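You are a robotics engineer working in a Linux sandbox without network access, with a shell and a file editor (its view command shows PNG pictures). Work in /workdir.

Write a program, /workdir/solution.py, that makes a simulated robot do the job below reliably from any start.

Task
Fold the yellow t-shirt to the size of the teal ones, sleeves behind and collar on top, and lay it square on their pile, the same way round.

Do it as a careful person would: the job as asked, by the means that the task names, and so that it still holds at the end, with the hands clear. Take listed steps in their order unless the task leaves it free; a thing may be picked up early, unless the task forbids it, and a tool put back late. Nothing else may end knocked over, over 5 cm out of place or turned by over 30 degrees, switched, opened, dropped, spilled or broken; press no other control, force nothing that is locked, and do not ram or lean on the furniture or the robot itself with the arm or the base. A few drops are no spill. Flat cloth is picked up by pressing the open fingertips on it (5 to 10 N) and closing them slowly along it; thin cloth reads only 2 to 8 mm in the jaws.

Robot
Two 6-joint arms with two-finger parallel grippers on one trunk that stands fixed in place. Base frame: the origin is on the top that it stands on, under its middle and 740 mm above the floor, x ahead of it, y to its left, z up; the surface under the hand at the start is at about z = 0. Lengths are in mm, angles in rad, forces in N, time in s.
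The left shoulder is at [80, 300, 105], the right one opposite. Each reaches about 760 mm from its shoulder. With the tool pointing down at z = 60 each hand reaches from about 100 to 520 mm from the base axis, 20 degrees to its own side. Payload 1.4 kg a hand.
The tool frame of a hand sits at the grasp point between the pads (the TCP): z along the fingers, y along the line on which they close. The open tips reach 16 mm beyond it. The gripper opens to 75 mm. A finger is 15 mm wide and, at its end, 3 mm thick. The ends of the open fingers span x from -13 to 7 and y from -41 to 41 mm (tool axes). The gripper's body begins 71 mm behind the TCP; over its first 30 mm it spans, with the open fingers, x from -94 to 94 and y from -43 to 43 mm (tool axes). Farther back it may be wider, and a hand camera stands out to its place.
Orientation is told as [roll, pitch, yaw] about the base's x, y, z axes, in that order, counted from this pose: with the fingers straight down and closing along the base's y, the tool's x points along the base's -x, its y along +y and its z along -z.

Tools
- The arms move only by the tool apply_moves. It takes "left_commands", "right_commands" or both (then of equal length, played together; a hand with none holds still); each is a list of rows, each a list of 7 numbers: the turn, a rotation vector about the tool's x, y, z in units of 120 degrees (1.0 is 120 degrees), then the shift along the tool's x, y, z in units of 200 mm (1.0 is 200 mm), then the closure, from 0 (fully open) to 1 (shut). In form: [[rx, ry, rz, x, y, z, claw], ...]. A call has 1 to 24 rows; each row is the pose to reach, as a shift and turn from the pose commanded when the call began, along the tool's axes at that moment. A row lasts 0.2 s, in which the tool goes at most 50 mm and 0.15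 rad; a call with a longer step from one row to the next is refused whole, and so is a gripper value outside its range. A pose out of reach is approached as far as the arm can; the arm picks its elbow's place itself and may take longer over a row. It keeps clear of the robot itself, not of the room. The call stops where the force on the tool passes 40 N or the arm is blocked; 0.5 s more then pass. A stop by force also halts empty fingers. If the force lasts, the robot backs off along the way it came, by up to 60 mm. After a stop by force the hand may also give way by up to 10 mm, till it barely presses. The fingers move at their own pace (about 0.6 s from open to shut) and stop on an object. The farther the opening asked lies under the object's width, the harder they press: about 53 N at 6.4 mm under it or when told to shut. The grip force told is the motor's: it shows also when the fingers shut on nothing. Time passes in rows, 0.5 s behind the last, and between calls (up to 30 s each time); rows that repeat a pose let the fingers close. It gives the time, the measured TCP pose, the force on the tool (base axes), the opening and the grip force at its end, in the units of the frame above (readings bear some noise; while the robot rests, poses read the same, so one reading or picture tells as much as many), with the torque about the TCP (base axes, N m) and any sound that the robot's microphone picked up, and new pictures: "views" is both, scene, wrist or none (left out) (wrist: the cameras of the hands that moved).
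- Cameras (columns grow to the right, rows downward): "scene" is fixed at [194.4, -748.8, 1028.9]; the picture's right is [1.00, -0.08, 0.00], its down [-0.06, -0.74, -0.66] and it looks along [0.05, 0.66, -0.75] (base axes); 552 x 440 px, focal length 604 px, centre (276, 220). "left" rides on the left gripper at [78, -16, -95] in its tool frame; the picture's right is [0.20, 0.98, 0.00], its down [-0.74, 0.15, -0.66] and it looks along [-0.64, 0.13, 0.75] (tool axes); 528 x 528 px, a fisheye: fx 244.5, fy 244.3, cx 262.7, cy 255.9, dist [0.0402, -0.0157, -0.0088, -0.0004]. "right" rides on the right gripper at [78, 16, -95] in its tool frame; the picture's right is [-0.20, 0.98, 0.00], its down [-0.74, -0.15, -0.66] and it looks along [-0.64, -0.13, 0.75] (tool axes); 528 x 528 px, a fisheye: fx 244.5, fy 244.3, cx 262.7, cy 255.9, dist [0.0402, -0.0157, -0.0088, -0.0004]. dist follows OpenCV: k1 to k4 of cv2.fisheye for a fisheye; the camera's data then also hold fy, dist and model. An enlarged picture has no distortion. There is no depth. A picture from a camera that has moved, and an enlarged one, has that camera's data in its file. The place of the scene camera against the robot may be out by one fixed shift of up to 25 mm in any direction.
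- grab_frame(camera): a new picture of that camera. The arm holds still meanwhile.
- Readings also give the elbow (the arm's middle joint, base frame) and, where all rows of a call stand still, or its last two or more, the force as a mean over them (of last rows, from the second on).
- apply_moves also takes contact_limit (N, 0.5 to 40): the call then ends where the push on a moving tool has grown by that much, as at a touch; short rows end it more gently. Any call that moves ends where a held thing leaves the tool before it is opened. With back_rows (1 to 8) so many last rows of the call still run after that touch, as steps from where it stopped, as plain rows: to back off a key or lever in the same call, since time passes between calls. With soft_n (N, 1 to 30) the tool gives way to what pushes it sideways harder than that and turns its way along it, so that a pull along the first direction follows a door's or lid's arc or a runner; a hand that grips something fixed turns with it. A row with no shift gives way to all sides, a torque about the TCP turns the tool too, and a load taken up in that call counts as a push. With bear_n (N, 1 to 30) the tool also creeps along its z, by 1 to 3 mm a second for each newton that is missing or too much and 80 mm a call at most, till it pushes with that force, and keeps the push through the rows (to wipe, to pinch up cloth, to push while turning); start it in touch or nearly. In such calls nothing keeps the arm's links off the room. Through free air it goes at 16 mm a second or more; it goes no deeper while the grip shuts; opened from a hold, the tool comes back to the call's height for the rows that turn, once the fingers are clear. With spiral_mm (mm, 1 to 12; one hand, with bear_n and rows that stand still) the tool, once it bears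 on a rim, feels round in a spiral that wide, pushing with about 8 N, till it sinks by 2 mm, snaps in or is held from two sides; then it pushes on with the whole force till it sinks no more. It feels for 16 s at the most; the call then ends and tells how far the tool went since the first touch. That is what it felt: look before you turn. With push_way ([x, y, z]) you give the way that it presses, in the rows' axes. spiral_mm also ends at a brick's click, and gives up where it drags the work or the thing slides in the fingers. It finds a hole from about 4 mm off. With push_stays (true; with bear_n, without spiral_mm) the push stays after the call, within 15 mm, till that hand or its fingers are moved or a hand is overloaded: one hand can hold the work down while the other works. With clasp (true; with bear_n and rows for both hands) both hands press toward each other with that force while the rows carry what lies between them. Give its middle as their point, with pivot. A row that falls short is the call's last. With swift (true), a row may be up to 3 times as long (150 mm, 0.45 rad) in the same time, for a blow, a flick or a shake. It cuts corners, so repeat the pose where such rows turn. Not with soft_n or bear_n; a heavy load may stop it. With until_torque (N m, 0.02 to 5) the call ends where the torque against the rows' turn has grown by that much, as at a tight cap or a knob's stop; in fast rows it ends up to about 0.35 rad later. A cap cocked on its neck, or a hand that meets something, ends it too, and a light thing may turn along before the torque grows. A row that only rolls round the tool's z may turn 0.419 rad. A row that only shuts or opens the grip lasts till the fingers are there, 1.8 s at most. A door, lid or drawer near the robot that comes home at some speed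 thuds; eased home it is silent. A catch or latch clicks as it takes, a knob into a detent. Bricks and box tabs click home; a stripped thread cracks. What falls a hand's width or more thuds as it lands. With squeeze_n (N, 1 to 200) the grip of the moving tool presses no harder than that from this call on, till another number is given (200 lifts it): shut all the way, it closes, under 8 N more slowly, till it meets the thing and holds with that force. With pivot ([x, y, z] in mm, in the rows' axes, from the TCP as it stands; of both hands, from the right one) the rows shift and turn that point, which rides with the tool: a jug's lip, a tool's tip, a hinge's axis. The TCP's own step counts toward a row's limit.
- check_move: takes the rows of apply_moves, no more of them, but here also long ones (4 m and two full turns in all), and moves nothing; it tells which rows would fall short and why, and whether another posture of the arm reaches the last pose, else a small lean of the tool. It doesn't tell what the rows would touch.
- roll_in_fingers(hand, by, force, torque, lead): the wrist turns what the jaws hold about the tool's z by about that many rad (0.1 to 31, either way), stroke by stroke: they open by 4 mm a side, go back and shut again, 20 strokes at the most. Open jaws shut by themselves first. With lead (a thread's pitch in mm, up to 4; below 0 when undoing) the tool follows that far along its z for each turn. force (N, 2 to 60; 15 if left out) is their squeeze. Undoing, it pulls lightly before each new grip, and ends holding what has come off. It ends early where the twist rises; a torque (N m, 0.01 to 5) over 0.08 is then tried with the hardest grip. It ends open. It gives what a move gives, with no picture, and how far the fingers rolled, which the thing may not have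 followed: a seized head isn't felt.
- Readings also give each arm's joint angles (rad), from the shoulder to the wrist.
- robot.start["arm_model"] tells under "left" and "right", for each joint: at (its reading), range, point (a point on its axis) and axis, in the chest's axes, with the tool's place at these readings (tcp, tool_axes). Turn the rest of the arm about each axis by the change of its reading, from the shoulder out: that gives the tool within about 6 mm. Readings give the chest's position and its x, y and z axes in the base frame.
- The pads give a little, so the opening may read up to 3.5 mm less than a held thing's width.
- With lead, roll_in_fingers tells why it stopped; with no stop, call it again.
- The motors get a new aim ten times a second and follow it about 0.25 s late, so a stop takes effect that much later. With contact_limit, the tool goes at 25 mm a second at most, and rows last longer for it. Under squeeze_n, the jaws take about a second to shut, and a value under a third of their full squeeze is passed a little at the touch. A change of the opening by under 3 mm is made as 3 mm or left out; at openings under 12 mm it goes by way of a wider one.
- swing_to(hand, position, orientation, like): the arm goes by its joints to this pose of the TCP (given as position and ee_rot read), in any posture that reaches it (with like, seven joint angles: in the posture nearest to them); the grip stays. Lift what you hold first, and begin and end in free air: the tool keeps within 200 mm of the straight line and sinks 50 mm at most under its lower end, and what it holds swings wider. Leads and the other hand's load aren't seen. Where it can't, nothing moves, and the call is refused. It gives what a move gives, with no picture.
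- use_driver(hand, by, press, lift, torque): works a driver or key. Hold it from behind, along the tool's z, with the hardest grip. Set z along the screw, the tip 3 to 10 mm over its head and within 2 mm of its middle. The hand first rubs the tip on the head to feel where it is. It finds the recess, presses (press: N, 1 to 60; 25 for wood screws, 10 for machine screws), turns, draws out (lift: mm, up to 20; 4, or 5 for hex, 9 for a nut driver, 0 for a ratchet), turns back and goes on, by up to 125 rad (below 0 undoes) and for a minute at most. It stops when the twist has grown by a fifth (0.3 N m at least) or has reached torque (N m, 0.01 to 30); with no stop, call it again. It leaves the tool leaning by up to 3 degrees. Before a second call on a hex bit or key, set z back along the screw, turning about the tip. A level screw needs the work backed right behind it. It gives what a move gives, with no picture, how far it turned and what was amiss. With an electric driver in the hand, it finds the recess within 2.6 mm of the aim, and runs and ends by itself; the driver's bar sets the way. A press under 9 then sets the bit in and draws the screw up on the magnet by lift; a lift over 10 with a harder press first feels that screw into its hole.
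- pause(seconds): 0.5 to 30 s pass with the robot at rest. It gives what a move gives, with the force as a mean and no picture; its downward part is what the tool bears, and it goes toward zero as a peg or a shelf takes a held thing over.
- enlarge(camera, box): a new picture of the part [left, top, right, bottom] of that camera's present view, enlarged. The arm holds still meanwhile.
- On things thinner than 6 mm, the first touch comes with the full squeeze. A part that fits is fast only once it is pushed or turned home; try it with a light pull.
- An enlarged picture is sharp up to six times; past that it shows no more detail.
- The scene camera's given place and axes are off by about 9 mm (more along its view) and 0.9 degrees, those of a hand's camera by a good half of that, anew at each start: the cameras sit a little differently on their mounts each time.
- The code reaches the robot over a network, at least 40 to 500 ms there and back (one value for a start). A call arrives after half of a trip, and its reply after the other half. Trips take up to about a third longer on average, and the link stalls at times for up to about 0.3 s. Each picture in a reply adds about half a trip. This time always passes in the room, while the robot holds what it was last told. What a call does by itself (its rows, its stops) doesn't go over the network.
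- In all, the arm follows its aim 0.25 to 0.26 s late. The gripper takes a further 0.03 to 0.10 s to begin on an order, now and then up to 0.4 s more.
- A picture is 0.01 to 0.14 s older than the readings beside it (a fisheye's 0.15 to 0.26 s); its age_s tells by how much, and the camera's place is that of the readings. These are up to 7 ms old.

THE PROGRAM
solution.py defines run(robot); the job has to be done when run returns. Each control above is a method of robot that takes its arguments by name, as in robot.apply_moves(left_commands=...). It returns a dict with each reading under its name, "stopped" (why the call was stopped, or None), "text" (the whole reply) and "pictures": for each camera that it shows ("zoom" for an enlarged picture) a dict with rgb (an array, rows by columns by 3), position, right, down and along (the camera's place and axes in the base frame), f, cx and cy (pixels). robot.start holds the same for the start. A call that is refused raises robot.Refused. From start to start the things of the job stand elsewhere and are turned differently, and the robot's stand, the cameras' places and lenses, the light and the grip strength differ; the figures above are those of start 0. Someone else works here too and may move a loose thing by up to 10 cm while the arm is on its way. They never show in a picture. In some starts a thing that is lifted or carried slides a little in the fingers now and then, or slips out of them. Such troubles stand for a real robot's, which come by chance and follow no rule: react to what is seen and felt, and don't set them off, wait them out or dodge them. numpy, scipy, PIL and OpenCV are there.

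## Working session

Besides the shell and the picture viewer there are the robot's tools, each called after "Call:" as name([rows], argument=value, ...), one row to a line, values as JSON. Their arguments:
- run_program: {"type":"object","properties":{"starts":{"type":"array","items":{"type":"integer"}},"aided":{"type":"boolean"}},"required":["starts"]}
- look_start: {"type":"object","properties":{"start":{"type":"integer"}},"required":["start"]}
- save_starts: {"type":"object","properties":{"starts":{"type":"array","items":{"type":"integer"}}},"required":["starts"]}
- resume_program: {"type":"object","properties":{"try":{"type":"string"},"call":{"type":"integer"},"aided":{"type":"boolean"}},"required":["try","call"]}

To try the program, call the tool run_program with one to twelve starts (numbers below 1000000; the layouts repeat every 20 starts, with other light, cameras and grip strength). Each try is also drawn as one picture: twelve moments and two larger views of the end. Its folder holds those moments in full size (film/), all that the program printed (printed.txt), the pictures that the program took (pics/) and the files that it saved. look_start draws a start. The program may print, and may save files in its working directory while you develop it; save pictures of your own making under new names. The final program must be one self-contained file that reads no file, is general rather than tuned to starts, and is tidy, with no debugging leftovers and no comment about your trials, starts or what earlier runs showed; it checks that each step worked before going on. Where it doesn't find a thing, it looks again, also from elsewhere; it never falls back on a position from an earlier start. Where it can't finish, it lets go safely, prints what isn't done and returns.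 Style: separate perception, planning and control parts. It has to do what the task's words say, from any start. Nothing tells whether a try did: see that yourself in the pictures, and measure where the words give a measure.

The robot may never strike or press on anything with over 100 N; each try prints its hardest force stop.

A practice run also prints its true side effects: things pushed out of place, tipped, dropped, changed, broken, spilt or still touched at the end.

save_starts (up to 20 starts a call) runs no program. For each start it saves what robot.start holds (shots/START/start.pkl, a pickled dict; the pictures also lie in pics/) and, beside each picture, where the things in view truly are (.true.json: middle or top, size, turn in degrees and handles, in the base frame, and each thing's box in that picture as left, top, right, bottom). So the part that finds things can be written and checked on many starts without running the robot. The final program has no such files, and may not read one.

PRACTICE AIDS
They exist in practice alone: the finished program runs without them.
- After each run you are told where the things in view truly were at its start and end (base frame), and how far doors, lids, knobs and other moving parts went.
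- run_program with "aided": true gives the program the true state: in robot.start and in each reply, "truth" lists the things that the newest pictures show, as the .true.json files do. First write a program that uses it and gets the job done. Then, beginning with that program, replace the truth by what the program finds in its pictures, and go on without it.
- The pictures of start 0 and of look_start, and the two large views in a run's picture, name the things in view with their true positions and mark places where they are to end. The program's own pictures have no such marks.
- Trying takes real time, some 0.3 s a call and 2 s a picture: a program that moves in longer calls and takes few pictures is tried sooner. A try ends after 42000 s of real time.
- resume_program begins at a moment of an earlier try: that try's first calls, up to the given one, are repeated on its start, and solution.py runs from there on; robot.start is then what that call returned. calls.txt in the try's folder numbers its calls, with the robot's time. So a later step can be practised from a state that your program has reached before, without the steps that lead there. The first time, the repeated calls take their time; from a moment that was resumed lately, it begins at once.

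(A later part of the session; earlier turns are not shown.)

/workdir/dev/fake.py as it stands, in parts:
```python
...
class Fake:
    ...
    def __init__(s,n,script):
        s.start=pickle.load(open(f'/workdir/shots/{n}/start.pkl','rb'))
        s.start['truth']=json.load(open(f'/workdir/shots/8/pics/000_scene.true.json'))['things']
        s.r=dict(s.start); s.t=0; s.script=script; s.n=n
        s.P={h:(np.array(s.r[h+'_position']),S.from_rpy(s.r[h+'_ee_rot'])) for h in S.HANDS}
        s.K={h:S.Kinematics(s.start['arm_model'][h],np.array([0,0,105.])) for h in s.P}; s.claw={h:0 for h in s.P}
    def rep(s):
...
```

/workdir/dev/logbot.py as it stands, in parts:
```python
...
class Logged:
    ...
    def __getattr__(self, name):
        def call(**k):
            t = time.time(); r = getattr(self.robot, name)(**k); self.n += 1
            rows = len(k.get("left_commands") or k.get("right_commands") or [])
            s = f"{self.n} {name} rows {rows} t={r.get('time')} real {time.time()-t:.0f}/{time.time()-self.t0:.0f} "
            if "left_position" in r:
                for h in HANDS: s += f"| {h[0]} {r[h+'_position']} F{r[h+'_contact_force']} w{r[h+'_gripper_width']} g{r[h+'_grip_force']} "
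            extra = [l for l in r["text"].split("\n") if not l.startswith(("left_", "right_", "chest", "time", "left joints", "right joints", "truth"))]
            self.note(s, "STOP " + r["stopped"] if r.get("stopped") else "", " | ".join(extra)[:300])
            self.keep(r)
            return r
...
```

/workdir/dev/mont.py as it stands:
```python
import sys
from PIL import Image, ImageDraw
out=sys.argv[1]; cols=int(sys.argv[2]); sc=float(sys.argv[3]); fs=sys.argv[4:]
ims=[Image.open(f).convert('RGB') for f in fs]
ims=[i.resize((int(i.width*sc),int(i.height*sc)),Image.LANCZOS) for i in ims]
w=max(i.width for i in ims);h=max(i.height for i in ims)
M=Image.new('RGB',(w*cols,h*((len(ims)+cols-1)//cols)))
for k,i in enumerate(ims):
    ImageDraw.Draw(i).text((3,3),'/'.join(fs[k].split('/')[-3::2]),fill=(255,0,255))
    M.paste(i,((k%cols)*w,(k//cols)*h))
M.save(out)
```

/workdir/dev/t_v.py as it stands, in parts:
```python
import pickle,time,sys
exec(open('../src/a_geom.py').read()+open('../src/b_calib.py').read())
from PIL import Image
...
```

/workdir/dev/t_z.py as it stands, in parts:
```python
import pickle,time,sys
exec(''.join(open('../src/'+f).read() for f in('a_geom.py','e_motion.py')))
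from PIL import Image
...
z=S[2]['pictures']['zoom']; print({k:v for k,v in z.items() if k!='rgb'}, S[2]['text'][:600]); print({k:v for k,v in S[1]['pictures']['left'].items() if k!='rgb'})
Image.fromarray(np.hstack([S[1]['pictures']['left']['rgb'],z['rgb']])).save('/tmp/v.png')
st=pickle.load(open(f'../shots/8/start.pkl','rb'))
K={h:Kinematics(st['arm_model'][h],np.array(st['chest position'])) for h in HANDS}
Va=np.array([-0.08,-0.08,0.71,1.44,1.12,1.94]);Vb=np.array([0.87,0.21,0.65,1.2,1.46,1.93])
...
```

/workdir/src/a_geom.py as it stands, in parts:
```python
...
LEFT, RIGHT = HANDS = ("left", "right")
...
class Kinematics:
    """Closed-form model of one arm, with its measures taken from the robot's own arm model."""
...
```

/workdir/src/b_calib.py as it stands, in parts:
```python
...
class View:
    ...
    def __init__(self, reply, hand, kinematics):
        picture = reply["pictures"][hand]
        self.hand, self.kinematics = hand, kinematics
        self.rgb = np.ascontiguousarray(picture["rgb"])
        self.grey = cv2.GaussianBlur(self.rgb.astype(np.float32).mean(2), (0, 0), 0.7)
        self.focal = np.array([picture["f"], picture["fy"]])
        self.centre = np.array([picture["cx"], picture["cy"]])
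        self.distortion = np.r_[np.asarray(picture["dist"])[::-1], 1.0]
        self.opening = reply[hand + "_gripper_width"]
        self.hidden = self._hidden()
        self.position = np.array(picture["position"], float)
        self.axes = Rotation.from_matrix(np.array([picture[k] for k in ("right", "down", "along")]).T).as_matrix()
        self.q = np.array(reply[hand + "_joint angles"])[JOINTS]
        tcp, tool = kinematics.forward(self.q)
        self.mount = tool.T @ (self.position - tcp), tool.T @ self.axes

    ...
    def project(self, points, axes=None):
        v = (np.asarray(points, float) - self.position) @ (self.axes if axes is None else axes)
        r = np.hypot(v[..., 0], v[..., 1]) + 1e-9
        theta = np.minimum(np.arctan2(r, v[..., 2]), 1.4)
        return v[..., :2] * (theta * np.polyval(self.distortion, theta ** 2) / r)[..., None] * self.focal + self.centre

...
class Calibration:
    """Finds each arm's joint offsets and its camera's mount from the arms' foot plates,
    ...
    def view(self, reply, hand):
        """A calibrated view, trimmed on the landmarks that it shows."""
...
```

```bash
cd /workdir/runs; grep -v '^   q' 006_start8/log.txt | cut -c1-260; for n in 0 2 5 9 10 1 3 4 13 15 17; do echo == $n; grep -E 'misfit|pinched|STOP|hanging' 006_start$n/log.txt | cut -c1-250; done
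```

```text
      shirt {'centre': [279.0, 207.0, 32.0], 'top_z': 111.0, 'own_corners': [[275.0, 286.0, 1.0], [283.0, 214.0, 1.0], [181.0, 158.0, 1.0], [356.0, 262.0, 1.0]], 'lies_open': 0.2, 'neck': [257.0, 123.0, 5.0]}
1 swing_to rows 0 t=1.1 real 3/3 | l [394.1, 296.4, 217.0] F[-0.4, -0.2, -1.4] w75.0 g0.0 | r [398.4, -295.8, 125.2] F[1.7, -0.5, 0.5] w75.0 g0.0   
      shirt {'centre': [279.0, 207.0, 32.0], 'top_z': 111.0, 'own_corners': [[275.0, 286.0, 1.0], [283.0, 214.0, 1.0], [181.0, 158.0, 1.0], [356.0, 262.0, 1.0]], 'lies_open': 0.2, 'neck': [257.0, 123.0, 5.0]}
2 swing_to rows 0 t=2.2 real 3/6 | l [394.2, 295.7, 216.9] F[0.5, 1.0, 2.3] w75.0 g0.0 | r [394.4, -295.7, 216.4] F[-6.3, -0.7, -6.4] w75.0 g0.0   
      shirt {'centre': [279.0, 207.0, 32.0], 'top_z': 111.0, 'own_corners': [[275.0, 286.0, 1.0], [283.0, 214.0, 1.0], [181.0, 158.0, 1.0], [356.0, 262.0, 1.0]], 'lies_open': 0.2, 'neck': [257.0, 123.0, 5.0]}
3 apply_moves rows 9 t=4.8 real 9/15 | l [353.4, 213.4, 515.3] F[1.3, 0.8, 1.6] w0.0 g43.7 | r [352.3, -215.0, 517.1] F[0.7, 0.5, 0.3] w0.0 g42.8   
      shirt {'centre': [279.0, 207.0, 32.0], 'top_z': 111.0, 'own_corners': [[275.0, 286.0, 1.0], [283.0, 214.0, 1.0], [181.0, 158.0, 1.0], [356.0, 262.0, 1.0]], 'lies_open': 0.2, 'neck': [257.0, 123.0, 5.0]}
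4 apply_moves rows 7 t=7.5 real 8/23 | l [278.0, 236.9, 180.0] F[0.3, -0.1, -0.7] w0.0 g44.0 | r [279.3, -238.7, 179.2] F[1.6, -0.5, 1.2] w0.0 g42.8   
      shirt {'centre': [279.0, 207.0, 32.0], 'top_z': 111.0, 'own_corners': [[275.0, 286.0, 1.0], [283.0, 214.0, 1.0], [181.0, 158.0, 1.0], [356.0, 262.0, 1.0]], 'lies_open': 0.2, 'neck': [257.0, 123.0, 5.0]}
5 apply_moves rows 15 t=11.7 real 13/36 | l [265.9, 160.6, 170.7] F[0.2, -1.6, 1.0] w0.0 g43.8 | r [263.6, -438.1, 332.5] F[-0.8, 0.0, -1.8] w0.0 g42.9   
      shirt {'centre': [279.0, 207.0, 32.0], 'top_z': 111.0, 'own_corners': [[275.0, 286.0, 1.0], [283.0, 214.0, 1.0], [181.0, 158.0, 1.0], [356.0, 262.0, 1.0]], 'lies_open': 0.2, 'neck': [257.0, 123.0, 5.0]}
6 apply_moves rows 8 t=14.5 real 9/45 | l [286.9, -131.1, 223.5] F[-0.7, 1.1, -0.2] w0.0 g43.8 | r [263.6, -438.1, 332.6] F[-0.1, 0.0, -2.1] w0.0 g43.6   
      shirt {'centre': [279.0, 207.0, 32.0], 'top_z': 111.0, 'own_corners': [[275.0, 286.0, 1.0], [283.0, 214.0, 1.0], [181.0, 158.0, 1.0], [356.0, 262.0, 1.0]], 'lies_open': 0.2, 'neck': [257.0, 123.0, 5.0]}
7 apply_moves rows 11 t=17.9 real 10/55 | l [189.8, -55.9, 217.2] F[0.2, 0.6, -1.5] w0.0 g44.4 | r [263.6, -438.1, 332.7] F[-0.7, -0.4, -3.1] w0.0 g43.7   
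      shirt {'centre': [279.0, 207.0, 32.0], 'top_z': 111.0, 'own_corners': [[275.0, 286.0, 1.0], [283.0, 214.0, 1.0], [181.0, 158.0, 1.0], [356.0, 262.0, 1.0]], 'lies_open': 0.2, 'neck': [257.0, 123.0, 5.0]}
8 apply_moves rows 6 t=20.2 real 7/61 | l [292.8, -72.3, 471.4] F[-1.0, 1.8, -2.5] w0.0 g43.8 | r [263.6, -438.1, 332.8] F[0.0, 0.3, -1.9] w0.0 g44.0   
      shirt {'centre': [279.0, 207.0, 32.0], 'top_z': 111.0, 'own_corners': [[275.0, 286.0, 1.0], [283.0, 214.0, 1.0], [181.0, 158.0, 1.0], [356.0, 262.0, 1.0]], 'lies_open': 0.2, 'neck': [257.0, 123.0, 5.0]}
9 apply_moves rows 13 t=23.9 real 11/72 | l [263.2, 437.6, 334.1] F[1.2, 0.1, 1.3] w0.0 g44.0 | r [266.3, -159.1, 172.1] F[-0.4, -1.0, 0.5] w0.0 g43.0   
      shirt {'centre': [279.0, 207.0, 32.0], 'top_z': 111.0, 'own_corners': [[275.0, 286.0, 1.0], [283.0, 214.0, 1.0], [181.0, 158.0, 1.0], [356.0, 262.0, 1.0]], 'lies_open': 0.2, 'neck': [257.0, 123.0, 5.0]}
10 apply_moves rows 8 t=26.7 real 10/83 | l [263.1, 437.7, 334.0] F[1.4, 0.5, 0.7] w0.0 g44.4 | r [289.0, 130.0, 224.4] F[-1.0, -2.3, -1.3] w0.0 g43.8   
      shirt {'centre': [279.0, 207.0, 32.0], 'top_z': 111.0, 'own_corners': [[275.0, 286.0, 1.0], [283.0, 214.0, 1.0], [181.0, 158.0, 1.0], [356.0, 262.0, 1.0]], 'lies_open': 0.2, 'neck': [257.0, 123.0, 5.0]}
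11 apply_moves rows 11 t=30.0 real 11/93 | l [263.1, 437.7, 334.0] F[1.3, -0.2, 0.6] w0.0 g44.3 | r [189.9, 56.0, 217.6] F[0.5, 0.1, -2.0] w0.0 g43.8   
      shirt {'centre': [279.0, 207.0, 32.0], 'top_z': 111.0, 'own_corners': [[275.0, 286.0, 1.0], [283.0, 214.0, 1.0], [181.0, 158.0, 1.0], [356.0, 262.0, 1.0]], 'lies_open': 0.2, 'neck': [257.0, 123.0, 5.0]}
12 apply_moves rows 6 t=32.3 real 8/102 | l [263.1, 437.7, 334.0] F[0.1, 0.5, 0.3] w0.0 g44.5 | r [295.9, 74.5, 469.3] F[-1.0, -0.6, -2.5] w0.0 g43.6   
      shirt {'centre': [279.0, 207.0, 32.0], 'top_z': 111.0, 'own_corners': [[275.0, 286.0, 1.0], [283.0, 214.0, 1.0], [181.0, 158.0, 1.0], [356.0, 262.0, 1.0]], 'lies_open': 0.2, 'neck': [257.0, 123.0, 5.0]}
   # misfit {'left': np.float64(0.471091482561101), 'right': np.float64(0.40878640951843725)} [501.58  -0.  ] [-0.13  1.84 -1.06  0.74  0.19 -0.03] [-0.03 -0.26  0.31 -2.56 -0.88  1.66]
13 apply_moves rows 9 t=35.5 real 11/113 | l [363.1, 265.7, 515.5] F[0.0, -0.6, -1.6] w0.0 g43.7 | r [295.9, 74.4, 469.5] F[-0.5, -1.3, -3.4] w0.0 g43.3   
      shirt {'centre': [279.0, 207.0, 32.0], 'top_z': 111.0, 'own_corners': [[275.0, 286.0, 1.0], [283.0, 214.0, 1.0], [181.0, 158.0, 1.0], [356.0, 262.0, 1.0]], 'lies_open': 0.2, 'neck': [257.0, 123.0, 5.0]}
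   # cuffs l [356. 262.   2.] want 2.11 yaw/lean (0.5362072252681713, array([0., 0.])) r [181. 158.   2.] want 2.11 yaw/lean (0.5362072252681713, array([0.13, 0.08]))
14 apply_moves rows 11 t=38.8 real 11/124 | l [356.0, 261.1, 69.8] F[0.9, 1.1, 1.5] w50.3 g0.0 | r [178.3, 145.7, 65.0] F[-0.6, -3.1, -1.1] w49.9 g0.2   
      shirt {'centre': [279.0, 207.0, 32.0], 'top_z': 111.0, 'own_corners': [[275.0, 286.0, 1.0], [283.0, 214.0, 1.0], [181.0, 158.0, 1.0], [356.0, 262.0, 1.0]], 'lies_open': 0.2, 'neck': [257.0, 123.0, 5.0]}
   # hover l tip [356.9 261.7  49.2] err [ 0.9 -0.3  2.2] w 50.3 r tip [180.2 158.5  49.6] err [-0.8  0.5  2.6] w 49.9
15 apply_moves rows 12 t=42.3 real 196/320 | l [353.0, 262.7, 19.9] F[-2.1, 0.0, 4.2] w4.0 g56.5 | r [181.0, 139.8, 20.4] F[0.8, -0.2, 7.5] w2.9 g57.0   
      shirt {'centre': [277.0, 207.0, 31.0], 'top_z': 110.0, 'own_corners': [[277.0, 286.0, 1.0], [282.0, 214.0, 1.0], [179.0, 159.0, 7.0], [353.0, 264.0, 10.0]], 'lies_open': 0.19, 'neck': [256.0, 122.0, 5.0]}
   # pinched l tip [353.  263.9  -0.9] err [-3.   1.9 -2.9] w 4.0 r tip [183.6 152.3   4.5] err [ 2.6 -5.7  2.5] w 2.9
16 apply_moves rows 18 t=46.6 real 288/608 | l [466.8, 387.0, 376.6] F[0.8, -1.7, 2.2] w3.8 g57.1 | r [437.8, -68.3, 362.9] F[2.3, 4.8, 3.8] w2.5 g56.2   
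      shirt {'centre': [458.0, 195.0, 288.0], 'top_z': 386.0, 'own_corners': [[473.0, 333.0, 96.0], [430.0, 47.0, 101.0], [433.0, -46.0, 373.0], [471.0, 388.0, 368.0]], 'lies_open': 0.14, 'neck': [469.0, 183.0, 272.0]}
   # hanging by cuffs l tip [483.4 392.8 356. ] err [ -3.2 -11.6  -4. ] w 3.8 r tip [451.6 -55.5 360. ] err [-1.8  8.9  0. ] w 2.5
17 apply_moves rows 19 t=51.6 real 188/796 | l [209.0, 423.3, 30.7] F[1.5, -0.8, 0.4] w3.8 g56.6 | r [137.1, -21.5, 29.4] F[1.6, 2.1, -0.2] w2.3 g56.9   
      shirt {'centre': [249.0, 224.0, 8.0], 'top_z': 35.0, 'own_corners': [[454.0, 352.0, 10.0], [407.0, 39.0, 4.0], [126.0, 3.0, 13.0], [209.0, 421.0, 20.0]], 'lies_open': 0.64, 'neck': [265.0, 208.0, 6.0]}
   # laid l tip [209.  424.   13.4] err [ 2.6 -5.6  1.4] w 3.8 r tip [136.4 -12.1  11.5] err [ 2.8  7.5 -0.5] w 2.3
18 apply_moves rows 19 t=56.8 real 102/898 | l [362.7, 264.5, 516.0] F[-1.1, -0.5, 0.2] w0.0 g43.9 | r [294.9, 72.5, 468.6] F[-1.2, -0.3, -1.4] w0.0 g43.3   
      shirt {'centre': [246.0, 221.0, 7.0], 'top_z': 39.0, 'own_corners': [[451.0, 351.0, 9.0], [408.0, 38.0, 3.0], [127.0, 10.0, 8.0], [200.0, 418.0, 22.0]], 'lies_open': 0.66, 'neck': [266.0, 203.0, 6.0]}
   # side l [408.  38.   2.] want -1.47 yaw/lean (0.09931629168826774, array([0., 0.])) r [127.  10.   2.] want -1.47 yaw/lean (0.09931629168826774, array([0., 0.]))
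19 apply_moves rows 11 t=60.1 real 9/907 | l [407.2, 36.1, 73.5] F[2.5, -1.1, -0.2] w50.2 g0.0 | r [126.2, -0.1, 66.2] F[0.1, 0.3, 0.4] w49.9 g0.1   
      shirt {'centre': [246.0, 221.0, 7.0], 'top_z': 39.0, 'own_corners': [[451.0, 351.0, 9.0], [408.0, 38.0, 3.0], [127.0, 10.0, 8.0], [200.0, 418.0, 22.0]], 'lies_open': 0.66, 'neck': [266.0, 203.0, 6.0]}
   # hover l tip [408.2  37.5  48.7] err [ 0.2 -0.5  1.7] w 50.2 r tip [127.   10.7  49.9] err [-0.   0.7  2.9] w 49.9
20 apply_moves rows 12 t=63.5 real 69/976 | l [406.4, 41.1, 19.3] F[-2.1, 2.0, 4.3] w2.0 g57.2 | r [127.7, 2.4, 18.1] F[-0.7, -0.5, 5.1] w3.2 g57.1   
      shirt {'centre': [251.0, 209.0, 7.0], 'top_z': 39.0, 'own_corners': [[459.0, 335.0, 9.0], [403.0, 42.0, 5.0], [127.0, 17.0, 7.0], [207.0, 407.0, 21.0]], 'lies_open': 0.65, 'neck': [269.0, 191.0, 6.0]}
   # pinched l tip [406.2  43.2  -5.2] err [-1.8  5.2 -7.2] w 2.0 r tip [128.5  13.4   2. ] err [ 1.5  3.4 -0. ] w 3.2
21 apply_moves rows 22 t=68.8 real 117/1093 | l [364.2, 365.0, 388.5] F[1.8, 0.2, 0.6] w2.0 g56.5 | r [368.5, 72.5, 438.4] F[-1.3, -0.3, -1.5] w3.1 g56.7   
      shirt {'centre': [358.0, 178.0, 241.0], 'top_z': 476.0, 'own_corners': [[384.0, 353.0, 73.0], [369.0, 364.0, 377.0], [353.0, 93.0, 459.0], [319.0, 91.0, 30.0]], 'lies_open': 0.09, 'neck': [352.0, 197.0, 251.0]}
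   # hanging by side l tip [380.4 371.4 371.3] err [ 0.4  0.1 -1.2] w 2.0 r tip [377.9  89.  442.6] err [-2.1  0.3 -4.9] w 3.1
22 apply_moves rows 13 t=72.6 real 79/1172 | l [278.2, 374.4, 252.7] F[-3.0, -0.4, -6.1] w1.8 g56.9 | r [262.8, 77.0, 312.0] F[0.5, 6.2, 5.1] w3.1 g57.2   
      shirt {'centre': [240.0, 185.0, 118.0], 'top_z': 339.0, 'own_corners': [[246.0, 354.0, 2.0], [279.0, 373.0, 240.0], [250.0, 105.0, 320.0], [131.0, 79.0, 13.0]], 'lies_open': 0.21, 'neck': [261.0, 202.0, 107.0]}
23 apply_moves rows 13 t=76.1 real 79/1251 | l [460.6, 366.9, 45.2] F[-1.9, -0.6, 0.3] w1.7 g56.9 | r [507.0, 79.1, 34.9] F[0.6, 1.5, 1.9] w3.1 g56.9   
      shirt {'centre': [329.0, 187.0, 9.0], 'top_z': 51.0, 'own_corners': [[246.0, 354.0, 2.0], [460.0, 364.0, 32.0], [499.0, 101.0, 34.0], [134.0, 79.0, 13.0]], 'lies_open': 0.59, 'neck': [332.0, 208.0, 7.0]}
   # laid l tip [460.7 368.2  21.5] err [-1.2 -0.2  1.5] w 1.7 r tip [516.8  92.4  24.5] err [-1.3  0.8  4.5] w 3.1
24 apply_moves rows 20 t=81.4 real 57/1308 | l [362.7, 264.9, 515.7] F[1.2, 0.4, 0.5] w0.0 g44.0 | r [297.3, 72.7, 471.6] F[0.9, 0.9, 0.8] w0.0 g41.8   
      shirt {'centre': [330.0, 187.0, 8.0], 'top_z': 34.0, 'own_corners': [[246.0, 354.0, 2.0], [468.0, 389.0, 4.0], [523.0, 101.0, -10.0], [134.0, 79.0, 13.0]], 'lies_open': 0.62, 'neck': [332.0, 208.0, 7.0]}
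25 pause rows 0 t=84.6 real 5/1314 | l [362.7, 264.9, 515.7] F[0.0, 1.0, 1.2] w0.0 g43.0 | r [297.3, 72.7, 471.5] F[0.1, 0.6, 2.0] w0.0 g41.6   
      shirt {'centre': [330.0, 187.0, 8.0], 'top_z': 34.0, 'own_corners': [[246.0, 354.0, 2.0], [468.0, 389.0, 4.0], [523.0, 101.0, -10.0], [134.0, 79.0, 13.0]], 'lies_open': 0.62, 'neck': [332.0, 208.0, 7.0]}
26 pause rows 0 t=86.3 real 3/1317 | l [362.7, 264.9, 515.7] F[0.8, 0.8, 0.9] w0.0 g43.9 | r [297.2, 72.7, 471.5] F[0.7, 0.0, 1.1] w0.0 g42.2   
      shirt {'centre': [330.0, 187.0, 8.0], 'top_z': 34.0, 'own_corners': [[246.0, 354.0, 2.0], [468.0, 389.0, 4.0], [523.0, 101.0, -10.0], [134.0, 79.0, 13.0]], 'lies_open': 0.62, 'neck': [332.0, 208.0, 7.0]}
== 0
   # misfit {'left': np.float64(0.39335246985942257), 'right': np.float64(0.6401807981055267)} [491.34  -0.01] [-0.76  2.2   0.88  1.52 -0.66 -1.76] [-0.28  1.6   1.26 -0.57 -0.78  1.26]
   # pinched l tip [353.9 265.2  -8.7] err [ -2.1   3.2 -10.7] w 3.2 r tip [181.  150.2  -9. ] err [ -0.   -7.8 -11. ] w 4.4
   # hanging by cuffs l tip [486.  387.2 354.4] err [ 0.5 -2.2 -5.6] w 3.2 r tip [451.9 -48.  355. ] err [-2.5  1.4 -5. ] w 4.4
   # pinched l tip [400.9 -37.8  39.4] err [ 1.9 -3.8 37.4] w 0.0 r tip [130.4  -4.3  31.3] err [ 3.4 -0.3 29.3] w 0.0
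   # hanging by side l tip [415.7  70.3 170.1] err [  35.7 -296.5 -202.4] w 0.0 r tip [136.   31.2 170.1] err [-244.   -62.1 -277.4] w 0.0
== 2
   # misfit {'left': np.float64(0.8038571799307579), 'right': np.float64(0.6317178512079189)} [506.64  -0.01] [-0.76  1.64 -0.1   1.19  0.62 -0.97] [ 0.03  0.14  0.54 -2.93 -1.68 -2.03]
   # pinched l tip [354.6 264.5  -4.1] err [-1.4  2.5 -6.1] w 3.1 r tip [180.7 155.7   2.1] err [-0.3 -2.3  0.1] w 2.4
   # hanging by cuffs l tip [487.4 397.7 356.9] err [ 0.8 -6.7 -3.1] w 2.7 r tip [449.4 -56.4 356.9] err [-4.   8.  -3.1] w 2.4
   # pinched l tip [400.1  36.4  -7.2] err [-0.9  4.4 -9.2] w 1.7 r tip [136.   14.5   1.8] err [ 2.   2.5 -0.2] w 3.7
   # hanging by side l tip [379.2 368.1 407.1] err [-0.8 -0.7 -2.9] w 1.7 r tip [375.6  90.9 405.7] err [-4.4 -0.2 -4.3] w 3.7
== 5
   # misfit {'left': np.float64(0.4224708261619892), 'right': np.float64(0.5355643609204754)} [511.3   0. ] [ 0.32  0.38 -0.29 -0.14  0.55  2.18] [-0.15  0.47  0.56  0.35 -0.65  2.09]
   # pinched l tip [364.2 265.3  -0.3] err [ 1.3 -0.8 -2.3] w 3.1 r tip [173.9 156.2   2.7] err [-0.2  2.2  0.7] w 3.9
   # hanging by cuffs l tip [483.3 377.5 358.9] err [-1.6 -2.  -1.1] w 2.9 r tip [453.9 -37.1 358.2] err [-1.3  2.3 -1.8] w 3.6
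   # pinched l tip [427.1 -23.   61.1] err [-1.4 -6.  59.1] w 0.0 r tip [143.9   3.9  71.3] err [ 4.4  0.9 69.3] w 0.0
   # hanging by side l tip [441.5  50.4 157.7] err [  61.5 -309.4 -177.3] w 0.0 r tip [146.6  19.2 178.2] err [-233.4  -81.1 -306.8] w 0.0
== 9
   # misfit {'left': np.float64(0.6541677337893319), 'right': np.float64(0.39775265628467893)} [500.59   0.01] [-0.01  1.74 -0.76  2.86  1.91 -0.58] [-0.23  2.84 -1.38  1.17 -0.37  1.53]
   # pinched l tip [355.  264.9  -2.2] err [-1.   2.9 -4.2] w 2.7 r tip [180.6 157.5  -5.4] err [-0.4 -0.5 -7.4] w 4.2
   # hanging by cuffs l tip [485.7 411.3 358.3] err [-1.9 -8.1 -1.7] w 2.7 r tip [451.8 -68.2 354.2] err [-0.6 11.2 -5.8] w 4.2
   # pinched l tip [393.3 -24.4  56.9] err [ 8.3 -6.4 54.9] w 0.0 r tip [145.1   0.6  30.5] err [ 5.1 -0.4 28.5] w 0.0
   # hanging by side l tip [395.4  77.4 179.9] err [  15.4 -265.5 -170.1] w 0.0 r tip [151.4  31.4 167.4] err [-228.6  -85.7 -302.6] w 0.0
== 10
   # misfit {'left': np.float64(0.35011702673243467), 'right': np.float64(0.2816645542976484)} [483.77  -0.  ] [-0.38  2.2   1.68  1.45  1.02  0.44] [-0.79  1.8   1.45  2.41 -0.7   0.44]
   # pinched l tip [354.2 265.7  -8.9] err [ -1.8   3.7 -10.9] w 1.8 r tip [179.7 152.1 -14.7] err [ -1.3  -5.9 -16.7] w 4.0
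   # hanging by cuffs l tip [487.  391.1 357.7] err [ 1.1 -3.4 -2.3] w 1.8 r tip [449.6 -50.9 356.1] err [-4.5  3.6 -3.9] w 3.8
   # pinched l tip [502.5 252.8 -20.8] err [ -8.5   5.8 -22.8] w 0.0 r tip [392.1 -50.2 -13.6] err [ -2.9   0.8 -15.6] w 0.0
   # hanging by hem l tip [467.6 271.  491.3] err [-1.5  2.2  1.3] w 0.0 r tip [292.4  -9.4 487.3] err [ 1.5 -0.7 -2.7] w 0.0
== 1
   # misfit {'left': np.float64(0.4527600749877262), 'right': np.float64(0.4244267915954608)} [507.78   0.  ] [ 0.62 -0.32  1.19 -2.12  1.41  0.18] [ 0.25  0.1   1.21 -2.69  0.22  2.89]
   # pinched l tip [355.5 265.3  -2.4] err [-3.5  3.3 -4.4] w 6.2 r tip [184.8 153.7   0.3] err [ 0.8 -4.3 -1.7] w 4.0
   # hanging by cuffs l tip [481.7 379.2 355.8] err [ -3.8 -10.3  -4.2] w 4.0 r tip [451.7 -41.6 355.5] err [-2.8  7.8 -4.5] w 3.7
   # pinched l tip [412.3 -11.1  60.3] err [ 6.3 -7.1 58.3] w 0.0 r tip [130.1  20.7  30.8] err [ 6.1  0.7 28.8] w 0.0
   # hanging by side l tip [419.   90.2 192.9] err [  39.  -281.4 -179.6] w 0.0 r tip [134.1  36.8 164.2] err [-245.9  -51.5 -283.3] w 0.0
== 3
   # misfit {'left': np.float64(0.46022520888837204), 'right': np.float64(0.3255529282230255)} [508.63   0.  ] [-0.47  1.06  0.15 -1.82 -2.13  1.37] [-0.25  0.94  0.36 -1.53 -1.71 -0.53]
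   # pinched l tip [356.  264.8  -4.6] err [-3.   2.8 -6.6] w 4.4 r tip [182.5 157.3   0.3] err [-1.5 -0.7 -1.7] w 3.0
   # hanging by cuffs l tip [481.4 395.1 355.5] err [-5.2 -9.3 -4.5] w 4.4 r tip [452.4 -59.8 354.6] err [-0.9  4.6 -5.4] w 2.5
   # pinched l tip [434.2  34.6  -5.1] err [-3.8  5.6 -7.1] w 2.5 r tip [138.2 -10.5   0.4] err [ 0.2  1.5 -1.6] w 3.9
   # hanging by side l tip [379.6 386.6 408.7] err [-0.4  0.2 -1.3] w 2.3 r tip [376.3  75.5 407.4] err [-3.7  1.9 -2.6] w 3.9
== 4
   # misfit {'left': np.float64(0.644827471853151), 'right': np.float64(0.44673950433237164)} [505.96  -0.  ] [-0.83  0.5   1.13  1.15 -0.35 -0.09] [ 0.63  0.57  0.17 -1.11  1.03  2.79]
   # pinched l tip [364.7 269.   -6.2] err [-1.2  2.9 -8.2] w 1.8 r tip [178.1 152.8  -0.4] err [ 0.9 -1.1 -2.4] w 4.0
   # hanging by cuffs l tip [484.5 377.4 359.6] err [-0.4 -2.1 -0.4] w 1.8 r tip [453.1 -40.4 358.8] err [-2.  -0.9 -1.2] w 3.8
   # pinched l tip [452.3 -34.5  26.2] err [-9.  -1.5 24.2] w 0.0 r tip [155.4  -6.6  32.7] err [ 6.1  0.4 30.7] w 0.0
   # hanging by side l tip [478.6  73.2 145.1] err [  98.6 -299.9 -189.9] w 0.0 r tip [160.8  20.7 166.1] err [-219.2  -66.3 -318.9] w 0.0
== 13
   # misfit {'left': np.float64(0.6474969157294982), 'right': np.float64(0.7081418602680101)} [507.91   0.  ] [-0.39  0.15  0.94  0.42 -0.29  2.08] [-0.63  0.4   1.35  0.46 -1.03 -1.13]
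   # pinched l tip [356.  265.5  -1.4] err [-3.   3.5 -3.4] w 3.0 r tip [184.5 153.4   2.6] err [ 0.5 -4.6  0.6] w 5.5
   # hanging by cuffs l tip [484.5 398.  356. ] err [ -3.2 -21.4  -4. ] w 3.0 r tip [453.2 -58.4 356. ] err [ 0.8 21.  -4. ] w 4.4
   # pinched l tip [417.3 -20.6  -2.2] err [-4.7  4.4 -4.2] w 1.9 r tip [181.8 -30.4   2.5] err [1.8 2.6 0.5] w 2.6
   # hanging by side l tip [379.8 338.7 350.1] err [-0.2 -2.2  0.1] w 1.9 r tip [379.6 120.3 463.3] err [-0.4  1.2 -6.7] w 2.2
== 15
   # misfit {'left': np.float64(0.44152178672885084), 'right': np.float64(0.5231560547044982)} [507.24   0.01] [ 0.59  0.82 -0.11 -0.97  1.58  0.56] [-0.34  2.44 -1.35  1.31  0.34 -1.08]
   # pinched l tip [363.6 269.7  -1.3] err [-2.3  3.6 -3.3] w 3.6 r tip [176.6 153.3  -3.1] err [-0.6 -0.6 -5.1] w 2.7
   # hanging by cuffs l tip [484.4 401.8 358.2] err [-2.3 -2.6 -1.8] w 3.1 r tip [453.2 -62.9 357.4] err [-0.2  1.6 -2.6] w 2.7
   # pinched l tip [447.9  18.8  -3.4] err [-2.9  4.8 -5.4] w 0.0 r tip [141.6 -15.    2.7] err [1.8 3.9 0.7] w 2.6
   # hanging by side l tip [380.5 384.7 370.4] err [ 0.5 -2.3 -2.1] w 0.0 r tip [377.1  73.8 441.7] err [-2.9  0.7 -5.8] w 2.6
== 17
   # misfit {'left': np.float64(0.46027377214812815), 'right': np.float64(0.6076468965596489)} [500.58   0.  ] [-0.45  1.65 -1.    2.52  0.58 -0.66] [-0.89  1.74  0.05  0.97 -0.69 -2.74]
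   # pinched l tip [356.  264.4   0. ] err [-3.   2.4 -2. ] w 2.9 r tip [184.3 152.6  -1.8] err [ 0.3 -5.4 -3.8] w 4.8
   # hanging by cuffs l tip [482.4 384.7 355.8] err [-3.5 -9.7 -4.2] w 2.7 r tip [449.7 -45.7 358.3] err [-4.4  8.7 -1.7] w 4.6
   # pinched l tip [457.  290.   -4.6] err [-7.   3.  -6.6] w 1.1 r tip [412.1 -23.4  -8.9] err [ -5.9  -1.4 -10.9] w 2.1
   # hanging by hem l tip [432.9 279.4 488. ] err [-2.1 -2.2 -2. ] w 1.1 r tip [323.8 -18.5 486.2] err [-1.3  3.1 -3.8] w 2.1
```

View /workdir/runs/006_start8/film.png

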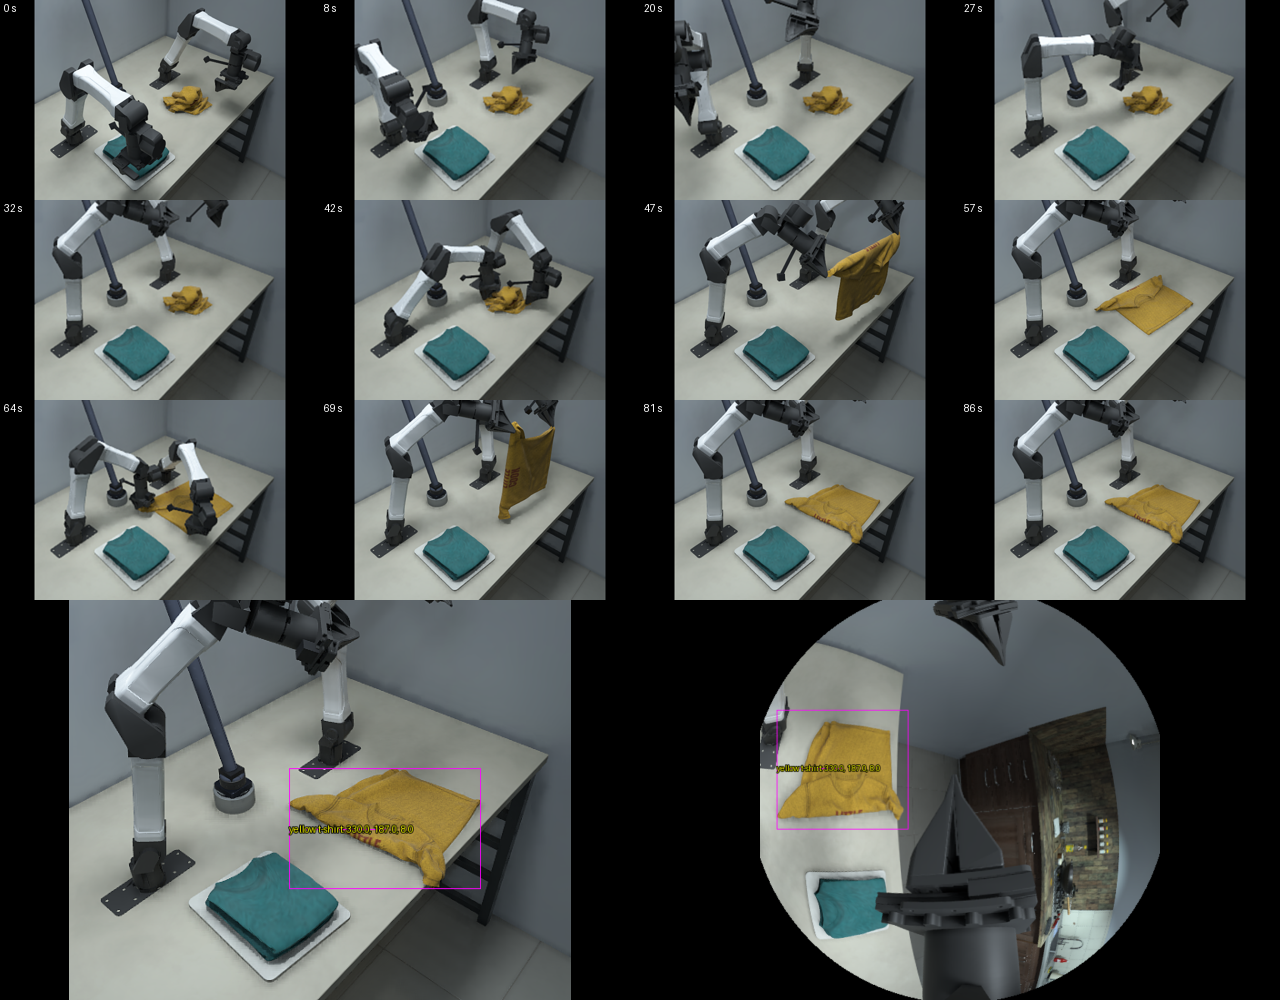

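```bash
cd /workdir/runs; for n in 0 5 9 1 4; do echo == $n; grep -A9 '# side' 006_start$n/log.txt | grep -v 'shirt {' | grep -v '^   q' | cut -c1-520|head -5; done; grep enlarge 006_start0/log.txt
cd ../dev; cat > rv.py <<'E'
"""helpers to load a run's views"""
import pickle,glob,sys,os
exec(''.join(open('/workdir/src/'+f).read() for f in('a_geom.py','b_calib.py','e_motion.py')))
from PIL import Image, ImageDraw
np.set_printoptions(precision=2,suppress=True,linewidth=220)
def load(run):
    d='/workdir/runs/'+run
    R={int(f[-7:-4]):pickle.load(open(f,'rb')) for f in sorted(glob.glob(d+'/r???.pkl'))}
    st=R[0]; K={h:Kinematics(st['arm_model'][h],np.array(st['chest position'])) for h in HANDS}
    C=Calibration(K)
    if os.path.exists(d+'/calibration.pkl'):
        C.errors,C.table_edge=pickle.load(open(d+'/calibration.pkl','rb'))
        for h in HANDS: K[h].offset=C.errors[h][:6]
    return R,K,C
def ortho(v,x0=20,x1=560,y0=-130,y1=500,res=1.5,z=0):
    X,Y=np.meshgrid(np.arange(x1,x0,-res),np.arange(y1,y0,-res),indexing='ij')
    uv=v.project(np.dstack([X,Y,0*X+z])).astype(np.float32)
    return cv2.remap(v.rgb,uv[...,0],uv[...,1],cv2.INTER_CUBIC)
def overviews(R):
    return [k for k,r in R.items() if 'left_joint angles' in r and 'left' in r['pictures'] and 'right' in r['pictures'] and r['right_position'][2]>440 and r['left_position'][2]>490 and abs(r['left_joint angles'][0]+.25)<.1 and r['right_joint angles'][0]>.7]
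def sheet(ims,cols,out='/tmp/v.png',labels=None):
    h=max(i.shape[0] for i in ims); w=max(i.shape[1] for i in ims)
    M=np.zeros((h*((len(ims)+cols-1)//cols),w*cols,3),np.uint8)
    for k,i in enumerate(ims):
        i=np.ascontiguousarray(i)
        if labels: cv2.putText(i,str(labels[k]),(4,14),cv2.FONT_HERSHEY_SIMPLEX,0.45,(255,0,255),1)
        M[k//cols*h:k//cols*h+i.shape[0],k%cols*w:k%cols*w+i.shape[1]]=i
    Image.fromarray(M).save(out)
E
cat > t_ov.py <<'E'
from rv import *
run=sys.argv[1]; which=int(sys.argv[2]); ims=[]; L=[]
for n in sys.argv[3:]:
    R,K,C=load(f'{run}_start{n}'); o=overviews(R)
    k=o[min(which,len(o)-1)]; ims.append(ortho(C.view(R[k],RIGHT),res=1.6)); L.append(f'{n}:{k}')
sheet(ims,4,labels=L)
E
python3 t_ov.py 006 1 0 2 5 8 9 10 1 3 4 13 15 17
```

```text
== 0
   # side l [399. -34.   2.] want -1.68 yaw/lean (-0.10985011884713057, array([ 0.15, -0.02])) r [127.  -4.   2.] want -1.68 yaw/lean (-0.10985011884713058, array([0., 0.]))
21 apply_moves rows 11 t=73.0 real 10/1053 | l [401.6, -42.4, 149.0] F[-11.3, 10.4, -7.4] w50.4 g0.0 | r [129.8, 5.5, 119.1] F[0.5, 1.4, 2.2] w49.6 g0.1   left hand out of reach, approached as far as the arm can: row 8 (row 8: the arm would meet the other arm; short by 18.0 mm and 0.035 rad)
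   # hover l tip [402.9 -35.4 110.9] err [ 3.9 -1.4 63.9] w 50.4 r tip [127.9   5.   90.4] err [ 0.9  9.  43.4] w 49.6
22 apply_moves rows 12 t=76.8 real 9/1061 | l [402.9, -48.5, 77.6] F[-1.8, 1.9, -0.6] w0.0 g40.7 | r [132.9, -0.4, 60.0] F[-0.3, -0.4, -1.4] w0.0 g41.3   
   # pinched l tip [400.9 -37.8  39.4] err [ 1.9 -3.8 37.4] w 0.0 r tip [130.4  -4.3  31.3] err [ 3.4 -0.3 29.3] w 0.0
== 5
   # side l [428. -17.   2.] want -1.64 yaw/lean (-0.06909399078096333, array([ 0.2 , -0.01])) r [139.   3.   2.] want -1.64 yaw/lean (-0.06909399078096333, array([0., 0.]))
19 apply_moves rows 11 t=65.7 real 10/922 | l [427.3, -16.8, 155.6] F[6.4, -4.2, 2.5] w36.0 g0.1 | r [141.2, 8.6, 153.5] F[4.8, 5.3, 3.7] w36.0 g0.0   left hand out of reach, approached as far as the arm can: row 7 (row 7: the arm would meet the other arm; short by 4.0 mm and 0.0 rad)
   # hover l tip [431.5 -23.5 138.5] err [ 3.  -6.5 91.5] w 36.0 r tip [139.4   9.2 133.4] err [-0.1  6.2 86.4] w 36.0
20 apply_moves rows 12 t=69.5 real 9/931 | l [423.6, -17.6, 79.0] F[-0.1, -0.2, -0.8] w0.0 g42.8 | r [146.5, 5.5, 92.1] F[-1.7, -4.3, -2.2] w0.0 g42.2   
   # pinched l tip [427.1 -23.   61.1] err [-1.4 -6.  59.1] w 0.0 r tip [143.9   3.9  71.3] err [ 4.4  0.9 69.3] w 0.0
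== 9
   # side l [385. -18.   2.] want -1.65 yaw/lean (-0.07739611091404575, array([ 0.05, -0.  ])) r [140.   1.   2.] want -1.65 yaw/lean (-0.07739611091404575, array([0., 0.]))
19 apply_moves rows 11 t=52.8 real 9/884 | l [388.6, -32.9, 149.5] F[5.7, -5.1, 4.1] w36.1 g0.0 | r [142.0, 4.8, 116.1] F[2.5, 6.0, 2.4] w36.1 g0.0   left hand out of reach, approached as far as the arm can: row 8 (row 8: the arm would meet the other arm; short by 34.0 mm and 0.07 rad) | the right forearm leant on something, up to 5 N
   # hover l tip [388.4 -25.1 122. ] err [ 3.4 -7.1 75. ] w 36.1 r tip [142.7   8.3  91.8] err [ 2.7  7.3 44.8] w 36.1
20 apply_moves rows 12 t=55.9 real 7/892 | l [394.8, -33.8, 84.2] F[-2.0, 1.6, -0.9] w0.0 g38.4 | r [144.7, -0.2, 54.9] F[0.9, 1.3, 0.4] w0.0 g37.7   
   # pinched l tip [393.3 -24.4  56.9] err [ 8.3 -6.4 54.9] w 0.0 r tip [145.1   0.6  30.5] err [ 5.1 -0.4 28.5] w 0.0
== 1
   # side l [406.  -4.   2.] want -1.66 yaw/lean (-0.08490179344972203, array([ 0.1 , -0.01])) r [124.  20.   2.] want -1.66 yaw/lean (-0.08490179344972204, array([0., 0.]))
21 apply_moves rows 11 t=58.5 real 10/1019 | l [400.5, -1.8, 143.7] F[-11.0, 8.9, -7.3] w50.2 g0.0 | r [125.2, 18.2, 113.4] F[-1.4, -1.9, 1.0] w50.2 g0.1   left hand out of reach, approached as far as the arm can: row 8 (row 8: the arm would meet the other arm; short by 36.0 mm and 0.087 rad)
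   # hover l tip [407.2  -8.2 125.7] err [ 1.2 -4.2 78.7] w 50.2 r tip [126.5  27.3  91.3] err [ 2.5  7.3 44.3] w 50.2
22 apply_moves rows 12 t=61.9 real 31/1049 | l [406.8, -5.6, 78.7] F[-2.5, 1.7, -1.1] w0.0 g42.9 | r [128.5, 13.3, 53.1] F[0.8, 2.7, 1.5] w0.0 g42.7   
   # pinched l tip [412.3 -11.1  60.3] err [ 6.3 -7.1 58.3] w 0.0 r tip [130.1  20.7  30.8] err [ 6.1  0.7 28.8] w 0.0
== 4
   # side l [461. -33.   2.] want -1.65 yaw/lean (-0.08314123188844125, array([ 0.35, -0.03])) r [149.  -7.   2.] want -1.65 yaw/lean (-0.08314123188844125, array([0., 0.]))
19 apply_moves rows 11 t=54.8 real 10/846 | l [460.5, -43.5, 128.6] F[9.0, -6.4, 5.3] w36.0 g0.0 | r [151.5, -6.4, 112.4] F[-0.5, 0.3, 2.6] w36.2 g0.0   left hand out of reach, approached as far as the arm can: row 8 (row 8: the arm would meet the other arm; short by 13.0 mm and 0.035 rad)
   # hover l tip [465.  -36.1 101.8] err [ 3.6 -3.1 54.8] w 36.0 r tip [153.3   0.1  92.4] err [ 4.   7.1 45.4] w 36.2
20 apply_moves rows 13 t=58.2 real 11/856 | l [450.6, -44.3, 52.8] F[-1.8, 1.0, -0.2] w0.0 g42.6 | r [154.1, -12.0, 52.8] F[-0.4, -0.5, -0.4] w0.0 g44.9   
   # pinched l tip [452.3 -34.5  26.2] err [-9.  -1.5 24.2] w 0.0 r tip [155.4  -6.6  32.7] err [ 6.1  0.4 30.7] w 0.0
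14 enlarge rows 0 t=None real 4/131   1.91 times; it has an f, cx and cy of its own
15 enlarge rows 0 t=None real 4/135   4.37 times; it has an f, cx and cy of its own
```

View /tmp/v.png

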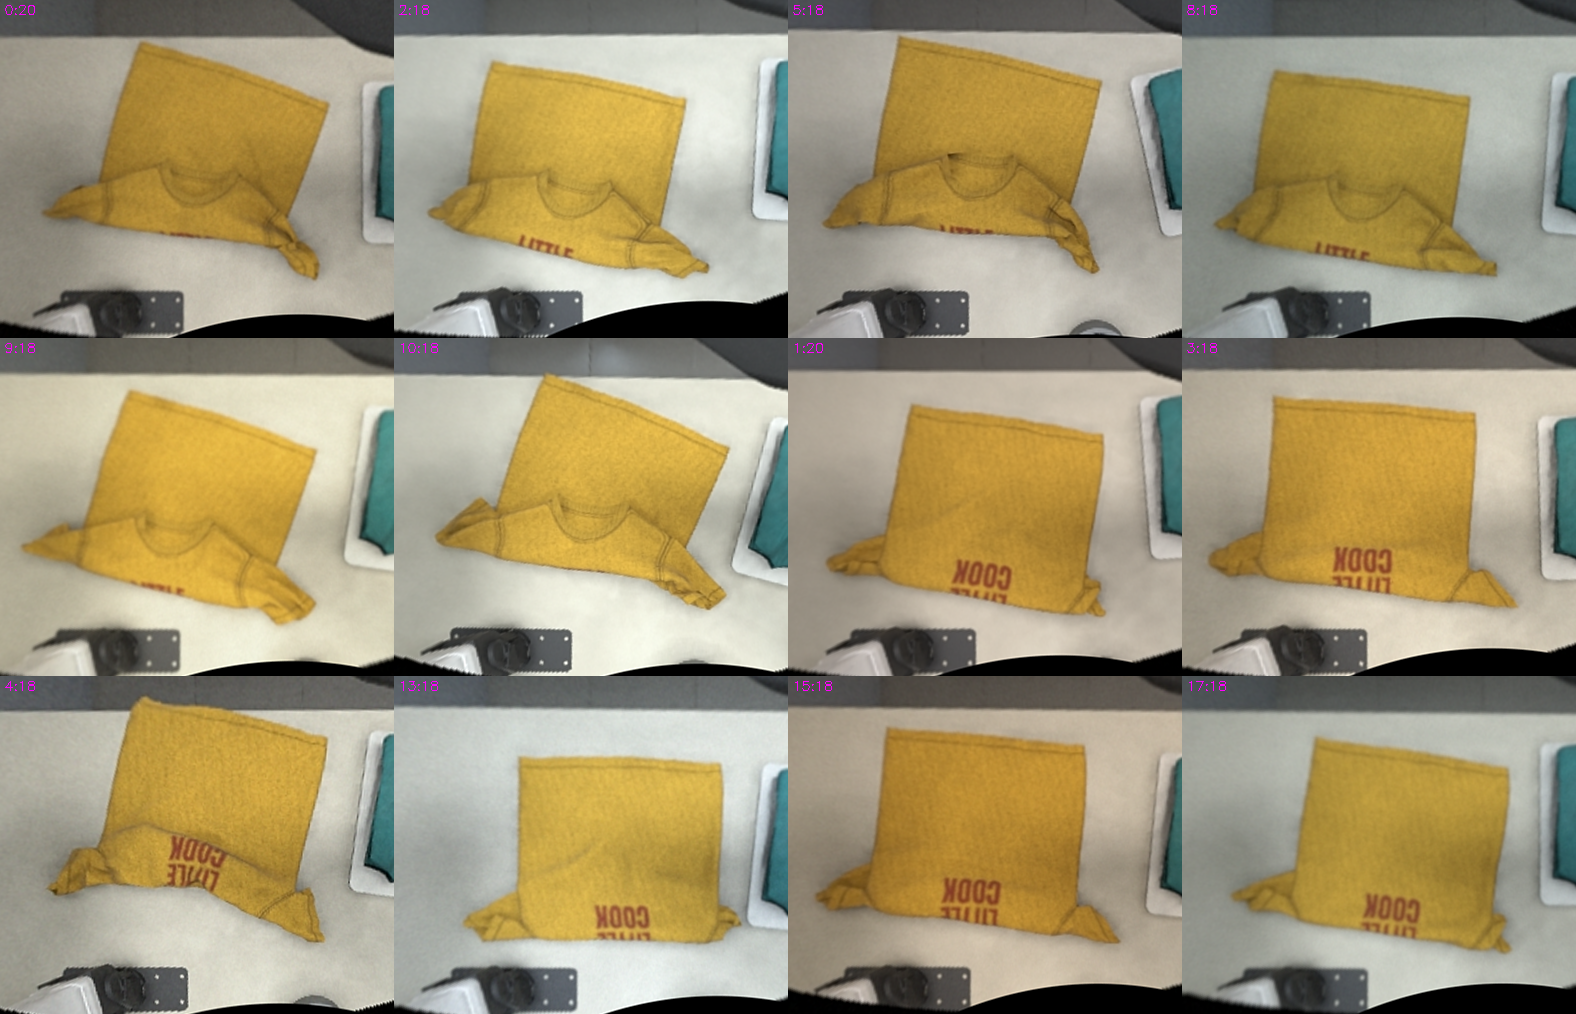

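```bash
cd /workdir/dev; python3 t_ov.py 006 2 2 8 3 13 15 17 10; cd ../runs; ls 006_start17/pics | grep scene.png; python3 ../dev/mont.py /tmp/w.png 3 0.9 $(ls 006_start17/pics/*scene.png | tail -5) $(ls 006_start3/pics/*scene.png | tail -3|head -1)
```

```text
000_scene.png
018_scene.png
022_scene.png
023_scene.png
024_scene.png
028_scene.png
029_scene.png
030_scene.png
031_scene.png
```

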